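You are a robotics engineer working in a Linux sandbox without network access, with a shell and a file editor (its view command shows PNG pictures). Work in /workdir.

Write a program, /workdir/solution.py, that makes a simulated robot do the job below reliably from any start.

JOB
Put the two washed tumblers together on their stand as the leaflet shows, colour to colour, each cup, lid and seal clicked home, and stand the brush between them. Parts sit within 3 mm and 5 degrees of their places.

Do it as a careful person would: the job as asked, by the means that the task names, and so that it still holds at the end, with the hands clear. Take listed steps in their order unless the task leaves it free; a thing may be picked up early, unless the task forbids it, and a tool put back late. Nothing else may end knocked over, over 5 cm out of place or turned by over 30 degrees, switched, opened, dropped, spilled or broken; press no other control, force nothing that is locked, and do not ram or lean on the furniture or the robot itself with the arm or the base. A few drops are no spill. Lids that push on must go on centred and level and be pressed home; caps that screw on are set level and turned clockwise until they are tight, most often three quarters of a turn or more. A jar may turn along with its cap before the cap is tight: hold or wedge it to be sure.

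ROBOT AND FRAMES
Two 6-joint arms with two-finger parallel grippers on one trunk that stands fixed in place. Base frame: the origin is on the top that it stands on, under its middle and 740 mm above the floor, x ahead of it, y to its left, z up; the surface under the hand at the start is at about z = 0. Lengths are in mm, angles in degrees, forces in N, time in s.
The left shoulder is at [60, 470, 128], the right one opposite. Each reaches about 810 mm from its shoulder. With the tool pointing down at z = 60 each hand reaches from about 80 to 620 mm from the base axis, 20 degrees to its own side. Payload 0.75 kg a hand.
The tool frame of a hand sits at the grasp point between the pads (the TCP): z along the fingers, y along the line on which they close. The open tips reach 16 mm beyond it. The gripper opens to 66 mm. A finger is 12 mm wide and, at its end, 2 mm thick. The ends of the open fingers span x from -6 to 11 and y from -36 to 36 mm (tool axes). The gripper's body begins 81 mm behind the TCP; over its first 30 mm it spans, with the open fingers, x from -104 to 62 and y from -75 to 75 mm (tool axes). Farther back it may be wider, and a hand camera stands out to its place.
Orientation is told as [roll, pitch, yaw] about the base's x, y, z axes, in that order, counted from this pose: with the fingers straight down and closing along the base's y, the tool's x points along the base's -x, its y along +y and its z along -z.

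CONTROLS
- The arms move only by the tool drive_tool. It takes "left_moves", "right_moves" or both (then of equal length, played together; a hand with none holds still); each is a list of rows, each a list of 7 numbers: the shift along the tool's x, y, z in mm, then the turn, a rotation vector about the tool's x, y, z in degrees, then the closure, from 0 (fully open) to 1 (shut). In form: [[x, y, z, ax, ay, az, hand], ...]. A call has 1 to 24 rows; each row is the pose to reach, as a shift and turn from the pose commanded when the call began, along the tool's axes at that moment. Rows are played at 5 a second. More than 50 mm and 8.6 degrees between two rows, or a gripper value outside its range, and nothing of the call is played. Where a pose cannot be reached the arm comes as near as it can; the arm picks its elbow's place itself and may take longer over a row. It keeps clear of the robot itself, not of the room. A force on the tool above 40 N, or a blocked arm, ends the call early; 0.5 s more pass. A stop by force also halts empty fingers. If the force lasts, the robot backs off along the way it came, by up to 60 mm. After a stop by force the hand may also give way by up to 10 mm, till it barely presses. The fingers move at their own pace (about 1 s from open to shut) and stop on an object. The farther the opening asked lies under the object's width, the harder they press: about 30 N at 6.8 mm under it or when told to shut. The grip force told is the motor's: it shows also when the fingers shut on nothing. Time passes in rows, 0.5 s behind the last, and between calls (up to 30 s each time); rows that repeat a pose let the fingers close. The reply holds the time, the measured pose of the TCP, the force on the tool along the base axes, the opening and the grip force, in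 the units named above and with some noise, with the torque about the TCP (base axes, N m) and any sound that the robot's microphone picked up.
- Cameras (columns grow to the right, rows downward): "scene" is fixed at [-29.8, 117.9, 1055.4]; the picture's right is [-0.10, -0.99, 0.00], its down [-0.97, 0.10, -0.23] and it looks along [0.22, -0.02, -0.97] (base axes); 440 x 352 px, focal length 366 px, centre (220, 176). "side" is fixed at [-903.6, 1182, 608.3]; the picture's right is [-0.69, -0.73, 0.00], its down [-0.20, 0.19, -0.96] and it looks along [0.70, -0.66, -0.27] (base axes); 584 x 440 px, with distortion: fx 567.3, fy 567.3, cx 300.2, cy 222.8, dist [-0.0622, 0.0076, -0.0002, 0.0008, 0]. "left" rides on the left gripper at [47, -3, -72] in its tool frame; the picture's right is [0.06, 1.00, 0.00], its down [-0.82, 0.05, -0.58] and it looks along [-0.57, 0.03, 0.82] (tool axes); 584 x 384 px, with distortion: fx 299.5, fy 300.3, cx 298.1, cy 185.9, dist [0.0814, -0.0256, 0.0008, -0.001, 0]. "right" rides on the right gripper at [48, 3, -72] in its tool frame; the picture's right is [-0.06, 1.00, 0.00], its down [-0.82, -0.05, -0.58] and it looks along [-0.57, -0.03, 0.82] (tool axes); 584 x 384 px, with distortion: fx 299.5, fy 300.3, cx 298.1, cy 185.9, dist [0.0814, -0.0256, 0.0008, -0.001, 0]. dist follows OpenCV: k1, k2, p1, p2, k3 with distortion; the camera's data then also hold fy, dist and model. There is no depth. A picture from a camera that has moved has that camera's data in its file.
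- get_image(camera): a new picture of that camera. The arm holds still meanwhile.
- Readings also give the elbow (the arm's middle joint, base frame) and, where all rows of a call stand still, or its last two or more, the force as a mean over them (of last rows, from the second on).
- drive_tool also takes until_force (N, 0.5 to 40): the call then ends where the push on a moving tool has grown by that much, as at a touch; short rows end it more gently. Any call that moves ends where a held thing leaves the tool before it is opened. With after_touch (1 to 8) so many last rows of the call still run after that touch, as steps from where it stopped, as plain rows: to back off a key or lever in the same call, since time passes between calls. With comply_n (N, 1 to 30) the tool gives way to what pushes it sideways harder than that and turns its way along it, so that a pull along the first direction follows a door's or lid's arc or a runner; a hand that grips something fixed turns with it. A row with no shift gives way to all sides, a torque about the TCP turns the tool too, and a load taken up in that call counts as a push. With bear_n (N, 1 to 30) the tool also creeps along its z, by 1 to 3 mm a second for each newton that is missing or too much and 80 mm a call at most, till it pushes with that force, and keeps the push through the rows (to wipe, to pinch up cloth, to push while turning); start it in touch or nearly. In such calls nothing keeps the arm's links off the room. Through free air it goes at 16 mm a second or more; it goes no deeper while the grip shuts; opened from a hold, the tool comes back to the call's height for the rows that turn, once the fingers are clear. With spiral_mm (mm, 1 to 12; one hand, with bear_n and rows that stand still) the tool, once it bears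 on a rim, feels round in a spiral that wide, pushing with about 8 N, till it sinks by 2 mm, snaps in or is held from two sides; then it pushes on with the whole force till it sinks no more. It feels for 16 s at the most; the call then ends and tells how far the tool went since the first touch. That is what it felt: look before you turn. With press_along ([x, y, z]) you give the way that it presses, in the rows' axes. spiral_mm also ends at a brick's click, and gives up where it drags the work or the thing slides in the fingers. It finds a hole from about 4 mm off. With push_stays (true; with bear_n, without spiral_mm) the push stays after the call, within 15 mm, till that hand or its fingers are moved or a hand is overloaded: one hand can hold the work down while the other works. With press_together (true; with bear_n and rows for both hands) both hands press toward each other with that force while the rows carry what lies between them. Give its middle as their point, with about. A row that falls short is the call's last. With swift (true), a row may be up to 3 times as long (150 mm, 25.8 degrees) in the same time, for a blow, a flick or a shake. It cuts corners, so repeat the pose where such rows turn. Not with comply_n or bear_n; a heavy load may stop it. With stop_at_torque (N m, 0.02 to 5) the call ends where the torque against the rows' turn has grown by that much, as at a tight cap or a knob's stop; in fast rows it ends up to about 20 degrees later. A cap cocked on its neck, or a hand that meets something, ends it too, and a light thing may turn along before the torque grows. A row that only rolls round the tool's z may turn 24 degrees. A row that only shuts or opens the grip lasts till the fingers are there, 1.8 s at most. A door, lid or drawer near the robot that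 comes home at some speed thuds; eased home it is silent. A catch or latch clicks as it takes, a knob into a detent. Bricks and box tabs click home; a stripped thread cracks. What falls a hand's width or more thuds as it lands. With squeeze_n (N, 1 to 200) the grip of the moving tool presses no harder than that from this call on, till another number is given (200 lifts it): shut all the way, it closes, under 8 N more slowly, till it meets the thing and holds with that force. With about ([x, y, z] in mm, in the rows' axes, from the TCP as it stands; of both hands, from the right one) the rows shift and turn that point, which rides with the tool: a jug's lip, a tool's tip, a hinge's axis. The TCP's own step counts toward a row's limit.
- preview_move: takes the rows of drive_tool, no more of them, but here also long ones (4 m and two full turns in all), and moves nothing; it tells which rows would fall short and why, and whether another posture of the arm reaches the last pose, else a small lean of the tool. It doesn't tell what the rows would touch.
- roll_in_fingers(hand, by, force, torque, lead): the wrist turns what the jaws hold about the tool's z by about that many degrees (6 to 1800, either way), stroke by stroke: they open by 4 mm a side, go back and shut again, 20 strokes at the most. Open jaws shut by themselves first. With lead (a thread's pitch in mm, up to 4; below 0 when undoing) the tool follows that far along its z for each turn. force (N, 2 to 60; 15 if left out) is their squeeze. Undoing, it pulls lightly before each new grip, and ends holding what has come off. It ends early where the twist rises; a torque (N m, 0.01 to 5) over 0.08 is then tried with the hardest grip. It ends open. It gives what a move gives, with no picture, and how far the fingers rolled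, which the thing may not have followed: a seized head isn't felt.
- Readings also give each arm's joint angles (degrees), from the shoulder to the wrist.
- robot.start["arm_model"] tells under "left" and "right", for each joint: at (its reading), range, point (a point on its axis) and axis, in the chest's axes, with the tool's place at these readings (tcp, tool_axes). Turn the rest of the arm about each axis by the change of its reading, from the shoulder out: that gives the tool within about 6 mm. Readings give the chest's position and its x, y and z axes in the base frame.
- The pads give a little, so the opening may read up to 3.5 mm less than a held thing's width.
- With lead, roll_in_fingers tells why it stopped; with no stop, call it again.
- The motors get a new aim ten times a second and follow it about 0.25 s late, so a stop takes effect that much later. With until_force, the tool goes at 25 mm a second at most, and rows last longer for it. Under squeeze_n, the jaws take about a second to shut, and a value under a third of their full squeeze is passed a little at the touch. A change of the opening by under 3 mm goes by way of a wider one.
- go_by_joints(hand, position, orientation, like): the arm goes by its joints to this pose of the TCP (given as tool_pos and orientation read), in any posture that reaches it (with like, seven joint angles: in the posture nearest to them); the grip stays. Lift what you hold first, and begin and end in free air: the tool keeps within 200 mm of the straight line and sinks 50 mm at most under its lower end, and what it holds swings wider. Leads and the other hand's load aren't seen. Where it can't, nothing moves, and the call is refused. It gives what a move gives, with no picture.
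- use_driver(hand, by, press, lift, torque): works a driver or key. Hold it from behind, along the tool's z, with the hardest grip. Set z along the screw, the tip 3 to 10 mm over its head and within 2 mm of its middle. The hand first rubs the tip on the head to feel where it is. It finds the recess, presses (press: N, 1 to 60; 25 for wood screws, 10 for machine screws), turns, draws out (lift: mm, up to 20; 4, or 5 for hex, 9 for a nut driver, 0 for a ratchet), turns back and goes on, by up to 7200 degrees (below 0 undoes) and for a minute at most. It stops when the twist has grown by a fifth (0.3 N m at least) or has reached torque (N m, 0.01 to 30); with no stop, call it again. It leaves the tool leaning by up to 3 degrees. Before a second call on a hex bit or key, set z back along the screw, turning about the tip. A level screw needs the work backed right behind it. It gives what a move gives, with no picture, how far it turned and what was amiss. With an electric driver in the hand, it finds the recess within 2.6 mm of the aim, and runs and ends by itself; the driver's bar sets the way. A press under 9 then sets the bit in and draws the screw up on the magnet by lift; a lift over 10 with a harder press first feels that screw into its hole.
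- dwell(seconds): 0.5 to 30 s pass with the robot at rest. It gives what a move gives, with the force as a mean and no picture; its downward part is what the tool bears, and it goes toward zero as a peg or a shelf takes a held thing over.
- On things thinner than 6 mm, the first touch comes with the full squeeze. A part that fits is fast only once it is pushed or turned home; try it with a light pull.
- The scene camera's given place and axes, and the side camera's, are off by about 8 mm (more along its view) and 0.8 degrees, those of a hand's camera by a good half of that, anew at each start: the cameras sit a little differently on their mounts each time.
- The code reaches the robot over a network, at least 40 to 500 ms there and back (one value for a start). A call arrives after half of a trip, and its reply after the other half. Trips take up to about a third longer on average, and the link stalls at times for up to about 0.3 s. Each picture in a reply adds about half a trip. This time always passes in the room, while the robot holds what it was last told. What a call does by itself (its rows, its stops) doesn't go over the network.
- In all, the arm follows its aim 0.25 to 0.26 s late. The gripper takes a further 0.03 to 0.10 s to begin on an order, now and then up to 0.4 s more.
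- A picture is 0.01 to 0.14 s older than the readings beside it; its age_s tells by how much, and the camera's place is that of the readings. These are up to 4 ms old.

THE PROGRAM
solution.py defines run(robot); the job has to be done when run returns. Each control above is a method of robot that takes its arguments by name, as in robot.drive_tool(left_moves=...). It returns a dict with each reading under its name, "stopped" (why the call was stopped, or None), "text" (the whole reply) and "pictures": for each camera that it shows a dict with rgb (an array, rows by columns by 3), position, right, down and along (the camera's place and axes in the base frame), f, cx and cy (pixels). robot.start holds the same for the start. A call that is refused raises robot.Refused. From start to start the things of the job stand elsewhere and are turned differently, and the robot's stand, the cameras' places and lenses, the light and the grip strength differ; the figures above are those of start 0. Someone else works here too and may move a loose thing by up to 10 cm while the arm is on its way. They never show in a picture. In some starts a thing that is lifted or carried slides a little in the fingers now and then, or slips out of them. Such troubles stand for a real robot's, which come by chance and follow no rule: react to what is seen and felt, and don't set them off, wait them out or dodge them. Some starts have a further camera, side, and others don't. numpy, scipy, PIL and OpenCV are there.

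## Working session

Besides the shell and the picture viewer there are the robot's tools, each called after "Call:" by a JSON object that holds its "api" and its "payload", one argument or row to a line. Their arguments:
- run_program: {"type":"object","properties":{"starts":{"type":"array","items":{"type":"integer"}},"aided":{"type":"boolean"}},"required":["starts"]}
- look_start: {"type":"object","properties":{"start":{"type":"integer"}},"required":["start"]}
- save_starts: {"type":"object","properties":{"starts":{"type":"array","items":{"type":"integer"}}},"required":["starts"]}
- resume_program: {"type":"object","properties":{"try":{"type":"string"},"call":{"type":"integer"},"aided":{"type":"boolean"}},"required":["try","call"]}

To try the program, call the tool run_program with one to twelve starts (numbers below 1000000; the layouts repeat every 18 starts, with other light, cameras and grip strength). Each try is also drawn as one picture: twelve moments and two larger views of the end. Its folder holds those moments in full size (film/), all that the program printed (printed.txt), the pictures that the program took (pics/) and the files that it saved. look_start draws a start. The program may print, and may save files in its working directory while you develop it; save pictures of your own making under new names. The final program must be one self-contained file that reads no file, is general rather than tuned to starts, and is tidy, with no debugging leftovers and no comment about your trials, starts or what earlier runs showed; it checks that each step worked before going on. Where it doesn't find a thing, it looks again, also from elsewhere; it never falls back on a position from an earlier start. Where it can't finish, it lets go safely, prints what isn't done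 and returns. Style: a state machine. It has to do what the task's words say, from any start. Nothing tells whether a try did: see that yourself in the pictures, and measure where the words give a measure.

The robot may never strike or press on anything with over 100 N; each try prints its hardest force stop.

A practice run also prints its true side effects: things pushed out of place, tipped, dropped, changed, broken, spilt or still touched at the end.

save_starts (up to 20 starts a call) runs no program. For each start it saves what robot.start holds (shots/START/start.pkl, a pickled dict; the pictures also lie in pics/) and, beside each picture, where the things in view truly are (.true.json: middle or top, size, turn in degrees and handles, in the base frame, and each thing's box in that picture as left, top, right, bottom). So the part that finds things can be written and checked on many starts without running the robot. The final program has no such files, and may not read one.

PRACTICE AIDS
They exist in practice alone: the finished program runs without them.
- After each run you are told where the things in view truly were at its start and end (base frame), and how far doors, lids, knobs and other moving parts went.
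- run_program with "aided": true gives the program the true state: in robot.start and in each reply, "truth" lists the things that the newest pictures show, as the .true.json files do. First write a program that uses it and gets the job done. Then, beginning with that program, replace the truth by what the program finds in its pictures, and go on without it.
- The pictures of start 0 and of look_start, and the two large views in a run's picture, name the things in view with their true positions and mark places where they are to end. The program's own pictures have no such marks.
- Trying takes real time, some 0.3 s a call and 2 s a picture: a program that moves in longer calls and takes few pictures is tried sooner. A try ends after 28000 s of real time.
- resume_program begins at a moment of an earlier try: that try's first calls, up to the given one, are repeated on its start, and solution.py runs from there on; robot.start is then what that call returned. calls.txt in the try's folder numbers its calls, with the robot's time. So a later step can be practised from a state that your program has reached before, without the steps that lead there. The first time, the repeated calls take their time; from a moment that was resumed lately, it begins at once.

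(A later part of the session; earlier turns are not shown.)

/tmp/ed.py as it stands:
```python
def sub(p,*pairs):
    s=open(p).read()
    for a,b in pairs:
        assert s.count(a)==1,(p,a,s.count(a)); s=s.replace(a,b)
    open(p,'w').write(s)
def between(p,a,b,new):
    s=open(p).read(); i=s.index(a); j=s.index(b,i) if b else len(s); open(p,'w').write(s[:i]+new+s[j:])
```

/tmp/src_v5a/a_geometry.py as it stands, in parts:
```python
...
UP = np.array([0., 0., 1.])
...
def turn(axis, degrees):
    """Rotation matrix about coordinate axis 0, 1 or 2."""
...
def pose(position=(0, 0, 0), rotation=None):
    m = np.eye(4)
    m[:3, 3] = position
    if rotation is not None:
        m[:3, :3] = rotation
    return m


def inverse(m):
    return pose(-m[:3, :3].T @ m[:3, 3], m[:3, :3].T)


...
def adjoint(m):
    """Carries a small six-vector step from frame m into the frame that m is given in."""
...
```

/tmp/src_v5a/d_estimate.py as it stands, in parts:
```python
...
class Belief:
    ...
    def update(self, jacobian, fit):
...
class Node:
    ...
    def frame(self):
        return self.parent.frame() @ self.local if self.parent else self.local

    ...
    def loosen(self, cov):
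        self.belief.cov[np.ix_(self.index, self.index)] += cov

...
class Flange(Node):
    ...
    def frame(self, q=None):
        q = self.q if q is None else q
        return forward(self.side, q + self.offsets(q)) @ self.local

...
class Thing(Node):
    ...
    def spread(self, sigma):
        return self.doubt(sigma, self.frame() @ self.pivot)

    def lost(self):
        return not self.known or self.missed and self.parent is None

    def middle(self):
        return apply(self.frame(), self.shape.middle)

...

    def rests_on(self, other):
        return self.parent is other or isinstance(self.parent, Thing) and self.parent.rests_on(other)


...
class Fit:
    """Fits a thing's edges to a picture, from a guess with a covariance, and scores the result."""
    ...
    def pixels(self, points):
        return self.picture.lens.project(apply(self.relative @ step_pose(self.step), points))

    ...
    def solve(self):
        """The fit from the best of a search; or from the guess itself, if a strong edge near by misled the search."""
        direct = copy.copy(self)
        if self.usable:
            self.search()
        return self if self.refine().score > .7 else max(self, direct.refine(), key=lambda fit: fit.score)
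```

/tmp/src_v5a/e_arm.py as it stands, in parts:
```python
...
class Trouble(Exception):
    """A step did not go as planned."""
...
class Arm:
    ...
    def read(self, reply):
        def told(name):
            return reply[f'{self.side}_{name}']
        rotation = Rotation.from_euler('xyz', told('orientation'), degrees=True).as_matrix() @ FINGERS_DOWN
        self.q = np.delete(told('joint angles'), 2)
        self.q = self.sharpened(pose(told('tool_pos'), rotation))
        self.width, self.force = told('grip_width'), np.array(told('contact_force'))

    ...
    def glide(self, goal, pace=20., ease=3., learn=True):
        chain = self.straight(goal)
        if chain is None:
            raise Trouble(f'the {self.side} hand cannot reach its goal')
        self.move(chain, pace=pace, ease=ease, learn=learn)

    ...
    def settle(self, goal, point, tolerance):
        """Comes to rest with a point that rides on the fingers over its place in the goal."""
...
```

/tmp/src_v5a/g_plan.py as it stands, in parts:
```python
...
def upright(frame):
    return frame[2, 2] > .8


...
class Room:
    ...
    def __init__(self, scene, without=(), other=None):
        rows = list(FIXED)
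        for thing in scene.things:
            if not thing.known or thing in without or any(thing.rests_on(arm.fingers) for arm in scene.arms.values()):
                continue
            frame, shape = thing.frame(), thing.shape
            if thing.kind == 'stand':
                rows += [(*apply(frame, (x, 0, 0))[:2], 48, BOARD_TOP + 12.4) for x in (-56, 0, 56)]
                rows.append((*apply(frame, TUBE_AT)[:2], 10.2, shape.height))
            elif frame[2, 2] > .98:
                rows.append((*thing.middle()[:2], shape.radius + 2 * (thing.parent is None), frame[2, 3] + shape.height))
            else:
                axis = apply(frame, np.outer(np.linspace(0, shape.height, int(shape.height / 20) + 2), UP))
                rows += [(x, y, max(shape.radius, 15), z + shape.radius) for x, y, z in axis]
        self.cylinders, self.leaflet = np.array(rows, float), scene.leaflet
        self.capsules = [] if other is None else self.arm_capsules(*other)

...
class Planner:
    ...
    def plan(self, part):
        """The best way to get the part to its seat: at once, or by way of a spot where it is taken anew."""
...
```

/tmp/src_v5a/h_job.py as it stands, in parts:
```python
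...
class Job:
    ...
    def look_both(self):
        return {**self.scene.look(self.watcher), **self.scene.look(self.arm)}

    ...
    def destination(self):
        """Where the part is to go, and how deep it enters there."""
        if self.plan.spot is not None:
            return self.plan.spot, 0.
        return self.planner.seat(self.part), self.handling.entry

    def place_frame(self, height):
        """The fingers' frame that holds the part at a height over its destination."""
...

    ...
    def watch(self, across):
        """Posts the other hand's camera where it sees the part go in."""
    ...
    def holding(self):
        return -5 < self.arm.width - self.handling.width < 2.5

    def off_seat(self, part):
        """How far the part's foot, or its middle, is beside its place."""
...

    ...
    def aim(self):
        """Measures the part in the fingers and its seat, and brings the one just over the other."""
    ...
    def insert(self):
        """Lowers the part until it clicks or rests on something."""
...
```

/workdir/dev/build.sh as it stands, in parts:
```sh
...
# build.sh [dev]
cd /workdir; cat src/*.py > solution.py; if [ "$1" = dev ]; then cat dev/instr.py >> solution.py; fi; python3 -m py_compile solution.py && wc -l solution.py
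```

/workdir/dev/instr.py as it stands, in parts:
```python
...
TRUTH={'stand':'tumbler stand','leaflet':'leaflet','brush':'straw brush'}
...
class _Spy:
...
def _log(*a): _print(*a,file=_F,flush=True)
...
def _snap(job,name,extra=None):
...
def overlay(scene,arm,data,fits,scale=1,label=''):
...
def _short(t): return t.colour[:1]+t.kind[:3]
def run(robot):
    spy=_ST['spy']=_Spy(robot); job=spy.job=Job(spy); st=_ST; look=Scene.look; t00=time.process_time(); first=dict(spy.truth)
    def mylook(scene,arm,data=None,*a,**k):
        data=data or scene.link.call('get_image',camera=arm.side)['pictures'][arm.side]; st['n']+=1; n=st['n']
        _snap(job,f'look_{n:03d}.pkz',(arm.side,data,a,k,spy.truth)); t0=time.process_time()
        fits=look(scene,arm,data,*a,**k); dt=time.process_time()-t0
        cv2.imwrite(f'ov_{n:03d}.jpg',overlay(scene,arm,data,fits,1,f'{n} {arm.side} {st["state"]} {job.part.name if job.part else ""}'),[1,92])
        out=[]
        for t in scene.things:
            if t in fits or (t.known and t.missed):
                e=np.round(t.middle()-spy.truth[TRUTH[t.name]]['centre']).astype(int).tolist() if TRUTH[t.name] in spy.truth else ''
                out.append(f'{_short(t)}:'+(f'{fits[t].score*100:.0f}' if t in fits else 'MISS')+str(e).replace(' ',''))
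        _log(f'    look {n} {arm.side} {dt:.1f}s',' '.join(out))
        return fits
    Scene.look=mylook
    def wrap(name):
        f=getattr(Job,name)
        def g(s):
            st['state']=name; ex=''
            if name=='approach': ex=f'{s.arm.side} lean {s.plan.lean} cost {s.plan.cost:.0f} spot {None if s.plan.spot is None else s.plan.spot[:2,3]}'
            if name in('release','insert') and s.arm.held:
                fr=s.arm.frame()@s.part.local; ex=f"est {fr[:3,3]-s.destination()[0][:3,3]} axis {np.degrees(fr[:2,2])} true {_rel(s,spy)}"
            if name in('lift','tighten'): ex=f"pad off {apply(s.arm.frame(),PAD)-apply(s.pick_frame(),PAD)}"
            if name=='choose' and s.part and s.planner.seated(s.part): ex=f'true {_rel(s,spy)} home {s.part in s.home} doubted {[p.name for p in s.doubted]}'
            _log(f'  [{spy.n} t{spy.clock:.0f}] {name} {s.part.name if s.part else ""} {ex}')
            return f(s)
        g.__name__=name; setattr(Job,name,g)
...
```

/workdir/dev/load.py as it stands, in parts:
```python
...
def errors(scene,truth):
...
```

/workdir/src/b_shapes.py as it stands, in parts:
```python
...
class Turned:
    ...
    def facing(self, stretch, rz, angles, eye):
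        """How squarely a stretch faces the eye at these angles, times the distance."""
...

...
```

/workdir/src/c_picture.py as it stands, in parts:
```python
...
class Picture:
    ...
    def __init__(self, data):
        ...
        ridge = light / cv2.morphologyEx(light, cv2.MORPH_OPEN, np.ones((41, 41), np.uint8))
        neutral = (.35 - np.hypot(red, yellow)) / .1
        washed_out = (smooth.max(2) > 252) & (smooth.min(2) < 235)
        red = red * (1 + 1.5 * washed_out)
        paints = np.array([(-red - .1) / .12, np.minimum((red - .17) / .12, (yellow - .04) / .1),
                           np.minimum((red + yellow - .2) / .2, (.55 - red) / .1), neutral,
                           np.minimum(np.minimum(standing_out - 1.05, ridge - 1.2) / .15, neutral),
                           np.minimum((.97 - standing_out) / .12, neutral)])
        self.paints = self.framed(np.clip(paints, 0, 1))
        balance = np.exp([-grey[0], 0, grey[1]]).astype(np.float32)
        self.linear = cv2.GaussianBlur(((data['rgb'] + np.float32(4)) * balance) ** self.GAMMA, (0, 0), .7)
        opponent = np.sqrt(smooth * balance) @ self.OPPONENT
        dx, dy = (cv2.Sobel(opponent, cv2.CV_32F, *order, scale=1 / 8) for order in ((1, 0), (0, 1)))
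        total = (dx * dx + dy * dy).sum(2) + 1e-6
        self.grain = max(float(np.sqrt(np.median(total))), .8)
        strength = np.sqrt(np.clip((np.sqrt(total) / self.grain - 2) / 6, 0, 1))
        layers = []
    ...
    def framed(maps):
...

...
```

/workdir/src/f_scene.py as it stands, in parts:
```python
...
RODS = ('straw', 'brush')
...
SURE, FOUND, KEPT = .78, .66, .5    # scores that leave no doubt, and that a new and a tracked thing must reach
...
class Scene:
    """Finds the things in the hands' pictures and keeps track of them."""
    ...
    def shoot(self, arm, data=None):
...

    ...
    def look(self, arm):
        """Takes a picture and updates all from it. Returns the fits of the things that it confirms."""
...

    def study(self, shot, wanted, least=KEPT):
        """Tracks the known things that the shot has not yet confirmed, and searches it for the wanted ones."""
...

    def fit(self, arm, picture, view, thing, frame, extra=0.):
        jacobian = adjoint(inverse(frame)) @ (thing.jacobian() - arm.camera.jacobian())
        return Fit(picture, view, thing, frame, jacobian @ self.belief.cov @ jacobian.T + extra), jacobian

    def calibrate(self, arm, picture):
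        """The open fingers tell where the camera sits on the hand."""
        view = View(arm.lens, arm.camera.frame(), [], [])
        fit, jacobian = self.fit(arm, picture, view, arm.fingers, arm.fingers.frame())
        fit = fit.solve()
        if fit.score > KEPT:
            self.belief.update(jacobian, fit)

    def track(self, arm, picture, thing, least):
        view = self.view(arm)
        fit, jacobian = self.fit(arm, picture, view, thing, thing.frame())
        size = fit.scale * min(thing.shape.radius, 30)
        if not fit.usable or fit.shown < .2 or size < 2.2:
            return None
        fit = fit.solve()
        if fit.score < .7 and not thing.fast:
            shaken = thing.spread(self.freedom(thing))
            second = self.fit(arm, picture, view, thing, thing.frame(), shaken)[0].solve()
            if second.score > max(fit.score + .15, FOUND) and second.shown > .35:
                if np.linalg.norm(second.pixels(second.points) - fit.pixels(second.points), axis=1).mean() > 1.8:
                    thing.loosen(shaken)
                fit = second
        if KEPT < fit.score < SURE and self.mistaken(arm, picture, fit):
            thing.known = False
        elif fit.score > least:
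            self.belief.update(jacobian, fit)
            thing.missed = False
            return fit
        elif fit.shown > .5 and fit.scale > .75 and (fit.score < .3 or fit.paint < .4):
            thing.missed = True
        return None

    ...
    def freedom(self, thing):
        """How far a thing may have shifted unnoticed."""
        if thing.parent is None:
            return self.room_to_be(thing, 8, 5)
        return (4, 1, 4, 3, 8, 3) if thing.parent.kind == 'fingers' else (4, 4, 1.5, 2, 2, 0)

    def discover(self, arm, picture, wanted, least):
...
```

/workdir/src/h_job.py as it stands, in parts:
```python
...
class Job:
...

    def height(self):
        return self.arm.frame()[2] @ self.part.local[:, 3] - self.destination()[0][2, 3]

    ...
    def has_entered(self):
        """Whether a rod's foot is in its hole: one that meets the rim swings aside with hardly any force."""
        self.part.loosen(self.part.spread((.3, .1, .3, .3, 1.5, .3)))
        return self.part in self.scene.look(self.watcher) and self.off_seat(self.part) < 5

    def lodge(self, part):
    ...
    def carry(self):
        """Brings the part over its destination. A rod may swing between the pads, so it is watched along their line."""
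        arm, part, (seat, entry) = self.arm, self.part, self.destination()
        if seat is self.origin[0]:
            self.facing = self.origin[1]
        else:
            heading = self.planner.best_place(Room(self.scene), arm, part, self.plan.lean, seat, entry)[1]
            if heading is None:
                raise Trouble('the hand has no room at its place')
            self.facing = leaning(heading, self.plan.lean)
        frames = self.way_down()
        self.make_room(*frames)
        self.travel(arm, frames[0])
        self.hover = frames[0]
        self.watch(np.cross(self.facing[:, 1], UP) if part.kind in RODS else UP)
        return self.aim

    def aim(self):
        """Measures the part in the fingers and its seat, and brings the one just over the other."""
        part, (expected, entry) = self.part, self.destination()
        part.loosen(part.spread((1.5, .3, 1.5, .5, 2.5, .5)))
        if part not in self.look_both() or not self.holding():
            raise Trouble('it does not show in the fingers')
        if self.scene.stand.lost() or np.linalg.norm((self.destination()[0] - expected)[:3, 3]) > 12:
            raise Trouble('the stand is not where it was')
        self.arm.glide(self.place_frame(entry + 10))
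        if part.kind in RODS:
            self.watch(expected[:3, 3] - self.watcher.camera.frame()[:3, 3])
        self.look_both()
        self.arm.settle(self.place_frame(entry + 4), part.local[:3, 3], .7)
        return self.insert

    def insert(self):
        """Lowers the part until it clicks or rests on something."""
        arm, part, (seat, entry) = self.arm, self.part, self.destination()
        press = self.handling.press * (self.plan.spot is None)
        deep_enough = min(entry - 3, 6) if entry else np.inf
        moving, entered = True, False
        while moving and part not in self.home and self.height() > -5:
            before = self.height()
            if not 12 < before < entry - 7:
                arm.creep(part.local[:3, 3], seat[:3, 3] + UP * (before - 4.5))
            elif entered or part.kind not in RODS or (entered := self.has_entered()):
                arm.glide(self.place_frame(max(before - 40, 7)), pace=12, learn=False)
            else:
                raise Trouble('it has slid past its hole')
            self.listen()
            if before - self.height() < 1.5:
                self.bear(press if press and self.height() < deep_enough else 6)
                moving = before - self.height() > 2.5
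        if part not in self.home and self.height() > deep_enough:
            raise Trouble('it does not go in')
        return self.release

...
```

View /tmp/m.png

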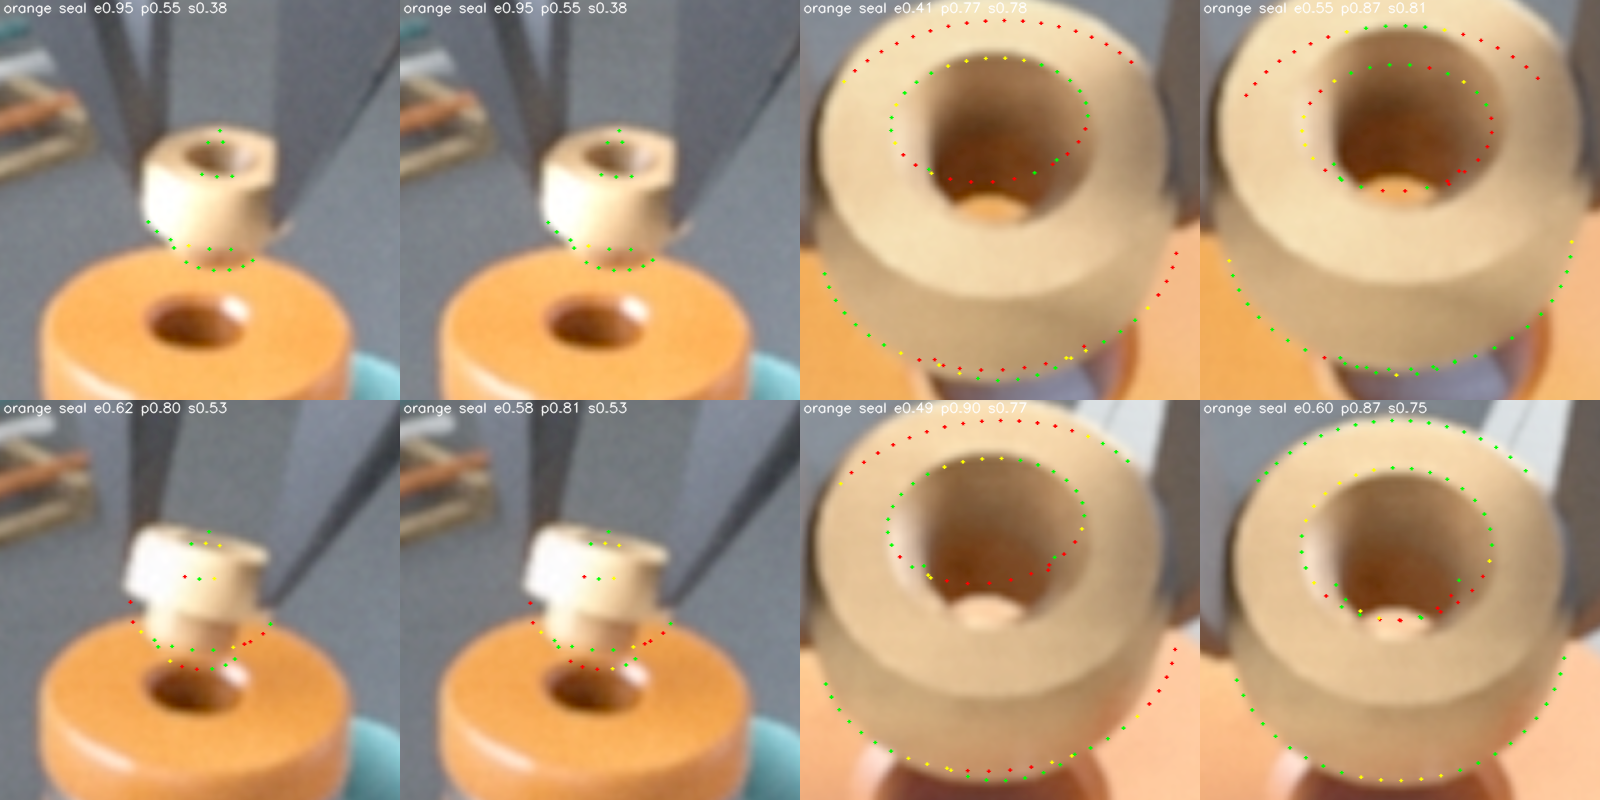

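```bash
cd /workdir; export OMP_NUM_THREADS=1; cat > /tmp/e.py <<'EOF'
exec(open('dev/ed.py').read())
sub('src/c_picture.py',
("""        self.paints = self.framed(""","""        paints[:2] = np.maximum(paints[:2], .58 * (smooth.min(2) > 235))        # glare may hide either colour
        self.paints = self.framed("""))
between('src/f_scene.py',"        if fit.score < .7 and not thing.fast:","        if KEPT < fit.score < SURE and","""        if fit.score < .7 and not thing.fast:
            shaken = thing.spread(self.freedom(thing))
            second = max((self.fit(arm, picture, view, thing, frame, shaken)[0].solve() for frame in self.swings(thing)),
                         key=lambda fit: fit.score * (fit.shown > .35))
            if second.score > max(fit.score + .15, FOUND) and second.shown > .35:
                if np.linalg.norm(second.pixels(second.points) - fit.pixels(second.points), axis=1).mean() > 1.8:
                    thing.loosen(shaken)
                    thing.local = thing.local @ inverse(thing.frame()) @ second.frame
                    jacobian = self.jacobian(arm, thing, second.frame)
                    fit = second
                else:
                    fit.score = second.score
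""")
sub('src/f_scene.py',
("""    def fit(self, arm, picture, view, thing, frame, extra=0.):
        jacobian = adjoint(inverse(frame)) @ (thing.jacobian() - arm.camera.jacobian())
        return Fit(picture, view, thing, frame, jacobian @ self.belief.cov @ jacobian.T + extra), jacobian
""","""    def fit(self, arm, picture, view, thing, frame, extra=0.):
        jacobian = self.jacobian(arm, thing, frame)
        return Fit(picture, view, thing, frame, jacobian @ self.belief.cov @ jacobian.T + extra)

    @staticmethod
    def jacobian(arm, thing, frame):
        \"\"\"How the thing steps before the camera with each of the estimated errors.\"\"\"
        return adjoint(inverse(frame)) @ (thing.jacobian() - arm.camera.jacobian())

    def accept(self, arm, fit):
        self.belief.update(self.jacobian(arm, fit.thing, fit.frame), fit)
"""),
("""        fit, jacobian = self.fit(arm, picture, view, arm.fingers, arm.fingers.frame())
        fit = fit.solve()
        if fit.score > KEPT:
            self.belief.update(jacobian, fit)
""","""        fit = self.fit(arm, picture, view, arm.fingers, arm.fingers.frame()).solve()
        if fit.score > KEPT:
            self.accept(arm, fit)
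"""),
("        fit, jacobian = self.fit(arm, picture, view, thing, thing.frame())\n","        fit = self.fit(arm, picture, view, thing, thing.frame())\n"),
("shaken)[0].solve()","shaken).solve()"),
("""                    jacobian = self.jacobian(arm, thing, second.frame)
""",""),
("""            self.belief.update(jacobian, fit)
            thing.missed = False""","""            self.accept(arm, fit)
            thing.missed = False"""),
("""        return (4, 1, 4, 3, 8, 3) if thing.parent.kind == 'fingers' else (4, 4, 1.5, 2, 2, 0)
""","""        return (4, 1, 4, 3, 8, 3) if thing.held() else (4, 4, 1.5, 2, 2, 0)

    @staticmethod
    def swings(thing):
        \"\"\"Poses to seek a thing from: one in the fingers may have swung between the pads.\"\"\"
        return [thing.frame() @ thing.pivot @ pose(rotation=turn(1, angle)) @ inverse(thing.pivot)
                for angle in ((0, -14, 14, -28, 28) if thing.held() else (0,))]
"""))
sub('src/d_estimate.py',("""    def rests_on(self, other):""","""    def held(self):
        return self.parent is not None and self.parent.kind == 'fingers'

    def rests_on(self, other):"""))
sub('src/g_plan.py',("any(thing.rests_on(arm.fingers) for arm in scene.arms.values())","thing.held()"))
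sub('src/h_job.py',
("""    def height(self):""","""    def sight(self):
        return self.destination()[0][:3, 3] - self.watcher.camera.frame()[:3, 3]

    def lean(self):
        \"\"\"The lean at which the fingers now hold the part upright.\"\"\"
        return np.degrees(np.arctan2(*-self.part.local[::2, 2][:2]))

    def measure(self):
        \"\"\"Measures the part in the fingers and its destination with both cameras.\"\"\"
        expected = self.destination()[0]
        if self.part not in self.look_both() or not self.holding():
            raise Trouble('it does not show in the fingers')
        if self.scene.stand.lost() or np.linalg.norm((self.destination()[0] - expected)[:3, 3]) > 12:
            raise Trouble('the stand is not where it was')
        if abs(self.lean() - self.plan.lean) > 8:
            raise Trouble('it has swung in the fingers')

    def height(self):"""),
("""        return self.part in self.scene.look(self.watcher) and self.off_seat(self.part) < 5
""","""        seen = self.part in self.scene.look(self.watcher)
        if not seen:
            self.watch(self.sight())
            seen = self.part in self.scene.look(self.watcher)
        return seen and self.off_seat(self.part) < 5
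"""),
("""        if seat is self.origin[0]:
            self.facing""","""        self.plan.lean = self.lean()
        if seat is self.origin[0]:
            self.facing"""),
("""        self.watch(np.cross(self.facing[:, 1], UP) if part.kind in RODS else UP)
""","""        if self.setbacks % 3 == 2:
            self.watch(self.sight())
        else:
            self.watch(np.cross(self.facing[:, 1], UP) if part.kind in RODS else UP)
"""))
between('src/h_job.py',"    def aim(self):","    def insert(self):",'''    def aim(self):
        """Brings the part just over its destination, measuring both on the way."""
        part, entry = self.part, self.destination()[1]
        part.loosen(part.spread((1.5, .3, 1.5, .5, 2.5, .5)))
        self.measure()
        self.arm.glide(self.place_frame(entry + 10))
        if part.kind in RODS:
            self.watch(self.sight())
        self.measure()
        self.arm.settle(self.place_frame(entry + 4), part.local[:3, 3], .7)
        return self.insert

''')
sub('src/h_job.py',("np.arctan2(*-self.part.local[::2, 2][:2])","np.arctan2(-self.part.local[0, 2], -self.part.local[2, 2])"))
between('dev/instr.py',"    def mylook(","    def wrap(name):",'''    shoot,study,survey=Scene.shoot,Scene.study,Scene.survey
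    def myshoot(scene,arm,data=None):
        shot=shoot(scene,arm,data); st['n']+=1; shot.n=st['n']
        _snap(job,f'look_{shot.n:03d}.pkz',(arm.side,shot.data,(),{},spy.truth)); return shot
    def mystudy(scene,shot,*a):
        t0=time.process_time(); fits=study(scene,shot,*a); dt=time.process_time()-t0; n=shot.n; arm=shot.arm
        cv2.imwrite(f'ov_{n:03d}.jpg',overlay(scene,arm,shot.data,fits,1,f'{n} {arm.side} {st["state"]} {job.part.name if job.part else ""}'),[1,92])
        out=[]
        for t in scene.things:
            if t in fits or (t.known and t.missed):
                e=np.round(t.middle()-spy.truth[TRUTH[t.name]]['centre']).astype(int).tolist() if TRUTH[t.name] in spy.truth else ''
                out.append(f'{_short(t)}:'+(f'{fits[t].score*100:.0f}' if t in fits else 'MISS')+str(e).replace(' ',''))
        if out or st['state']!='survey': _log(f'    look {n} {arm.side} {dt:.1f}s',' '.join(out))
        return fits
    Scene.shoot,Scene.study=myshoot,mystudy
''')
sub('dev/instr.py',("look=Scene.look; ",""))
EOF
python /tmp/e.py; python dev/replay.py 023_start33:136:"orange seal" 023_start33:137:"orange seal" | cut -c1-170; cat dev/mock.py; sed -n '/def track/,/def mistaken/p' src/f_scene.py
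```

```text
136 right orange seal step [ 0.44  0.46  0.97  0.04 -1.84 -0.01] sd [1.22 1.64 2.   1.46 2.4  3.21] e/p/s 0.41 0.77 0.78 scale 2.76
136 right orange seal step [ 4.88  4.85 -5.96  3.29 -1.62 -0.04] sd [3.93 3.41 4.47 5.61 7.02 4.39] e/p/s 0.55 0.87 0.81 scale 2.76
136 right orange seal step [ 0.64  1.72  2.17  7.42 -6.11  0.25] sd [3.99 3.51 4.35 5.64 7.03 4.34] e/p/s 0.88 0.63 0.74 scale 2.73
136 right orange seal step [  4.46   4.79   2.31  16.72 -17.56  -0.6 ] sd [3.9  3.31 4.57 5.64 7.03 4.34] e/p/s 0.46 0.73 0.75 scale 2.80
136 right orange seal step [-1.99 -0.32  2.31 -0.93  4.63  0.28] sd [4.05 3.6  4.24 5.71 7.05 4.21] e/p/s 0.89 0.63 0.74 scale 2.70
136 right orange seal step [ 6.86  3.31 -4.04  6.18 -6.38 -0.14] sd [3.9  3.24 4.62 5.72 7.05 4.22] e/p/s 0.38 0.97 0.87 scale 2.85
137 left orange seal step [-0.61 -0.99 -2.9  -0.19  0.65  0.05] sd [1.26 1.83 1.98 1.46 2.39 3.23] e/p/s 0.62 0.81 0.53 scale 1.07
137 left orange seal step [-0.76 -0.76 -2.96 -0.03  0.75  0.01] sd [3.94 3.5  4.47 5.61 7.02 4.41] e/p/s 0.52 0.80 0.55 scale 1.07
137 left orange seal step [-0.05  0.75  1.39  4.32 -3.31  0.22] sd [3.99 3.61 4.35 5.64 7.03 4.36] e/p/s 0.92 0.71 0.48 scale 1.07
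137 left orange seal step [-2.62 -1.8  -5.74 -7.03 10.09  0.06] sd [3.92 3.4  4.56 5.64 7.03 4.36] e/p/s 0.50 0.77 0.58 scale 1.06
137 left orange seal step [-2.81 -1.74  1.55 -3.85  6.54  0.09] sd [4.04 3.7  4.24 5.72 7.05 4.23] e/p/s 0.92 0.72 0.52 scale 1.08
137 left orange seal step [ 0.49  0.89 -5.33 -2.06  3.9  -0.08] sd [3.94 3.32 4.61 5.72 7.05 4.22] e/p/s 0.52 0.71 0.54 scale 1.06
"""kinematic mock robot with perfect perception: tests planning on the 18 layouts"""
exec(open('/workdir/dev/load.py').read())
class Refused(Exception): pass
class Mock:
    Refused=Refused
    def __init__(s,start):
        s.start=start; s.cmd={h:forward(h,np.delete(start[h+'_joint angles'],2)) for h in SHOULDER}; s.w={h:66. for h in SHOULDER}; s.t=0; s.snd=''; s.calls=0; s.pics=0
    def reply(s):
        o=dict(stopped=None,text='',clock=s.t,heard=s.snd); s.snd=''; s.calls+=1
        for h,T in s.cmd.items():
            j=getattr(s,'job',None)
            if j and j.arm and j.arm.side==h and j.arm.held and s.state in('insert','release'):
                z=(T@j.part.local)[2,3]-j.destination()[0][2,3]
                if z<0:
                    T=raised(T,-z)
                    if j.handling.press and j.plan.spot is None and s.state=='insert': o['heard']='snap, pop' if j.part.kind=='lid' else 'snap'
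            if j and s.state=='tighten' and j.part not in j.home: o['heard']='snap'
            q=backward(h,T); assert q is not None,'unreachable'
            o.update({h+'_tool_pos':T[:3,3].tolist(),h+'_orientation':Rotation.from_matrix(T[:3,:3]@FINGERS_DOWN).as_euler('xyz',degrees=True).tolist(),h+'_joint angles':np.insert(q,2,0).tolist(),h+'_grip_width':s.w[h],h+'_contact_force':[0,0,0]})
        return o
    def drive_tool(s,left_moves=None,right_moves=None,**k):
        for h,rows in(('left',left_moves),('right',right_moves)):
            if rows:
                P=[np.eye(4)]+[step_pose(np.array(r[:6])) for r in rows]
                for a,b in zip(P,P[1:]):
                    d=pose_step(inverse(a)@b); assert np.linalg.norm(d[:3])<=50 and np.linalg.norm(d[3:])<=8.6,d
                s.cmd[h]=s.cmd[h]@P[-1]; s.w[h]=66*(1-rows[-1][6]); s.t+=.2*len(rows)+.7
                if rows[-1][6]==1: s.w[h]=s.job.handling.width-1
        return s.reply()
    def go_by_joints(s,hand,position,orientation,like=None):
        s.cmd[hand]=pose(position,Rotation.from_euler('xyz',orientation,degrees=True).as_matrix()@FINGERS_DOWN); s.t+=1; return s.reply()
def setup(i,jit=0):
    s=pickle.load(open(f'/workdir/shots/{i}/start.pkl','rb')); T={t['name']:t for t in json.load(open(f'/workdir/shots/{i}/pics/000_right.true.json'))['things']}
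    m=Mock(s); job=m.job=Job(m); sc=job.scene
    for t in sc.things:
        d=T[TRUTH[t.name]]; c=np.array(d['centre'])
        if t.kind in RODS: R=turn(2,d['yaw']+90)@turn(1,90); f=pose(c-R@t.shape.middle,R)
        else: f=pose(c*[1,1,0],turn(2,d['yaw']))
        t.put(None,f,[0]*6)
    d=T['leaflet']; R=turn(2,d['yaw']+90); sc.leaflet.frame=pose(np.array(d['centre'])*[1,1,0]-R@[96,0,0],R)
    def look(arm,data=None,surveying=False):
        m.pics+=1; arm.flange.moved_to(arm.q); return {t:True for t in sc.present()}
    sc.look=look; m.state=''
    for name in 'choose insert release check tighten withdraw'.split():
        def w(f=getattr(job,name),name=name):
            m.state=name; return f()
        setattr(job,name,w)
    return m,job
if __name__=='__main__':
    Arm.lag=lambda s,q:np.zeros((2,6)); Arm.GIVE=Arm.GIVE*0
    for i in map(int,sys.argv[1:]):
        m,job=setup(i); t0=time.time(); out=[]; old=job.planner.plan; ow=job.planner.watch_post
        def plan(part):
            p=old(part); out.append(f'{part.colour[:1]}{part.kind[:2]}:{p.arm.side[0].upper()}{p.lean}({p.cost:.0f})'+('>' if p.spot is not None else '')); return p
        og=job.planner.regrip
        def regrip(part,h):
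            p=og(part,h); out.append(f'[{p.arm.side[0].upper()}{p.lean}]'); return p
        job.planner.regrip=regrip
        def wp(*a):
            q=ow(*a)
            if q is None: out.append('NOPOST')
            return q
        job.planner.plan=plan; job.planner.watch_post=wp; job.run(); print(i,' '.join(out),f'| sim {m.t:.0f}s calls {m.calls} pics {m.pics} cpu {time.time()-t0:.0f}',flush=True)
    def track(self, arm, picture, thing, least):
        view = self.view(arm)
        fit = self.fit(arm, picture, view, thing, thing.frame())
        size = fit.scale * min(thing.shape.radius, 30)
        if not fit.usable or fit.shown < .2 or size < 2.2:
            return None
        fit = fit.solve()
        if fit.score < .7 and not thing.fast:
            shaken = thing.spread(self.freedom(thing))
            second = max((self.fit(arm, picture, view, thing, frame, shaken).solve() for frame in self.swings(thing)),
                         key=lambda fit: fit.score * (fit.shown > .35))
            if second.score > max(fit.score + .15, FOUND) and second.shown > .35:
                if np.linalg.norm(second.pixels(second.points) - fit.pixels(second.points), axis=1).mean() > 1.8:
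                    thing.loosen(shaken)
                    thing.local = thing.local @ inverse(thing.frame()) @ second.frame
                    fit = second
                else:
                    fit.score = second.score
        if KEPT < fit.score < SURE and self.mistaken(arm, picture, fit):
            thing.known = False
        elif fit.score > least:
            self.accept(arm, fit)
            thing.missed = False
            return fit
        elif fit.shown > .5 and fit.scale > .75 and (fit.score < .3 or fit.paint < .4):
            thing.missed = True
        return None

    def mistaken(self, arm, picture, fit):
```

View /tmp/m.png

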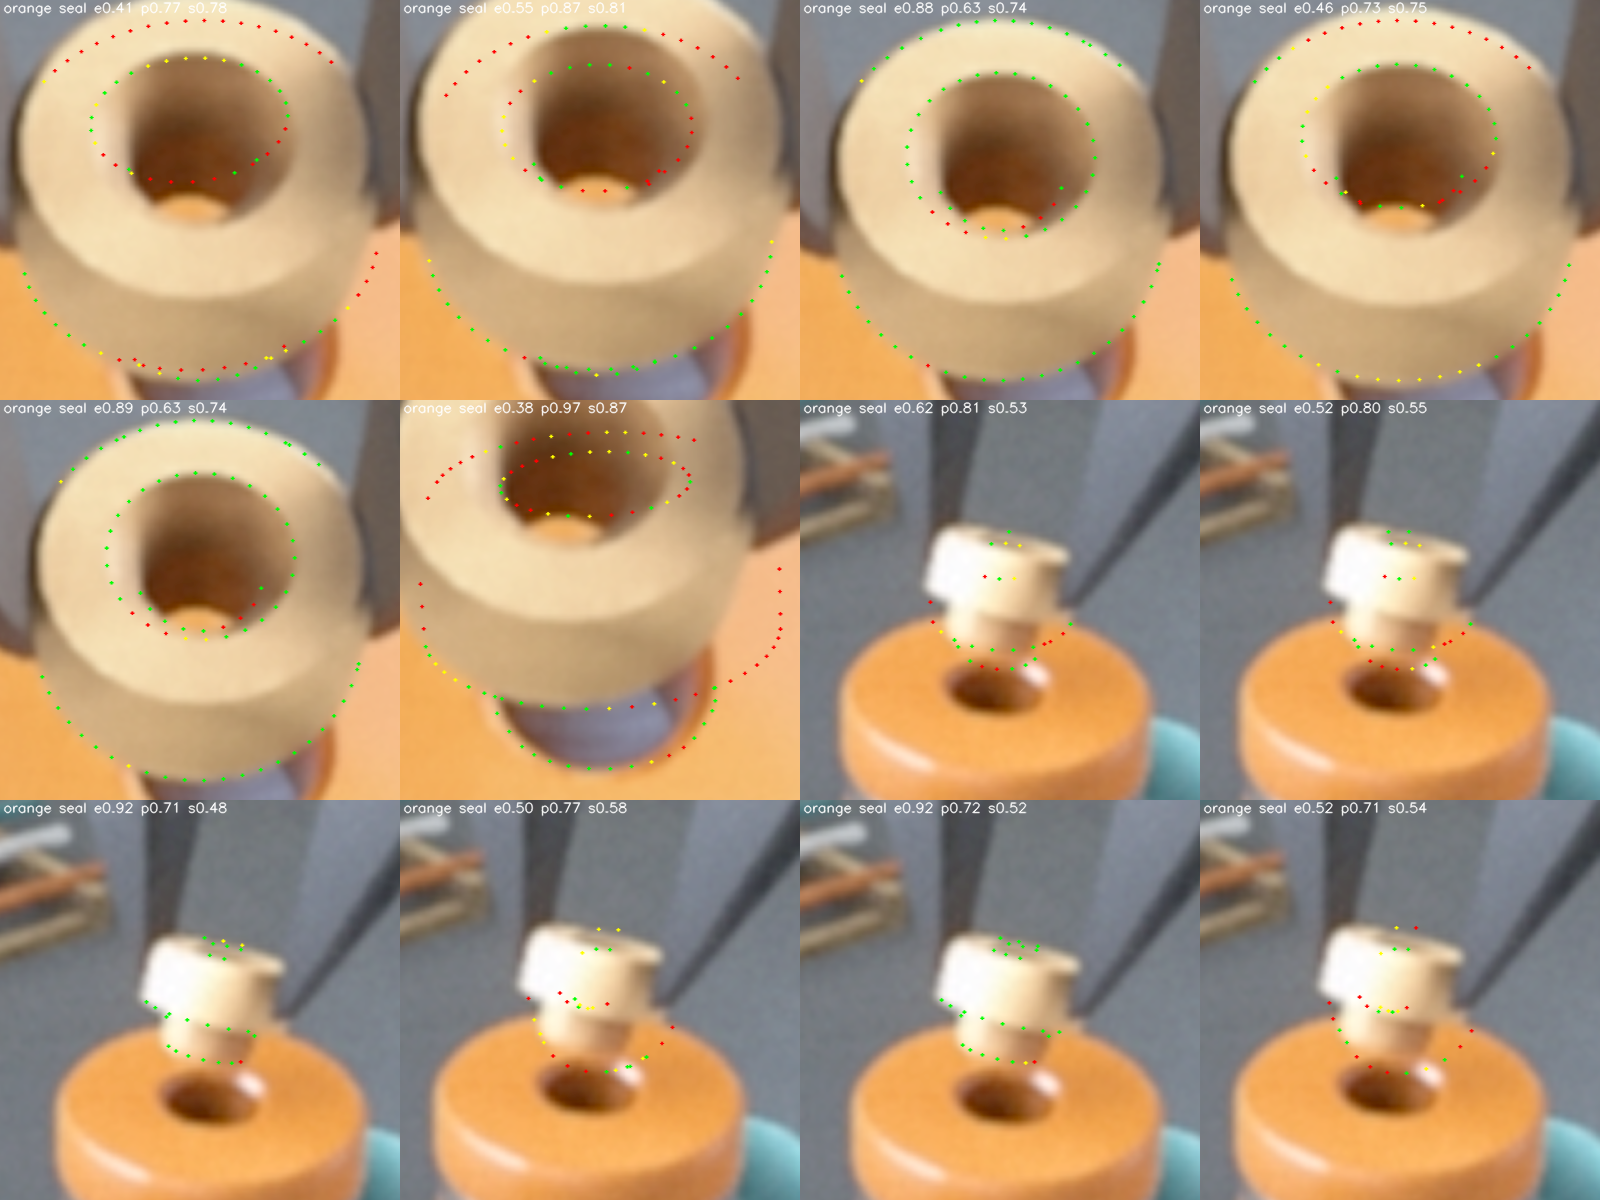

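```bash
cd /workdir && wc -l src/*.py && ls dev && cat dev/build.sh
```

```text
   135 src/a_geometry.py
   196 src/b_shapes.py
   111 src/c_picture.py
   293 src/d_estimate.py
   209 src/e_arm.py
   330 src/f_scene.py
   312 src/g_plan.py
   469 src/h_job.py
  2055 total
an1.py
build.sh
col.py
dbg_route.py
e1.py
e2.py
e3.py
e4.py
e5.py
e6.py
ed.py
errfit.py
fitfing.py
fitparts.py
fitstand.py
fric.py
instr.py
kin.py
lib0.py
lib1.py
load.py
mock.py
mont.py
moves.py
ovs.py
plot.py
poses3.pkl
pr.sh
regcmp.py
regress.py
replay.py
slides.py
sounds.py
stiff.py
survey.py
t_start.py
vis0.py
x1.py
xbase.py
#!/bin/bash
# build.sh [dev]
cd /workdir; cat src/*.py > solution.py; if [ "$1" = dev ]; then cat dev/instr.py >> solution.py; fi; python3 -m py_compile solution.py && wc -l solution.py
```

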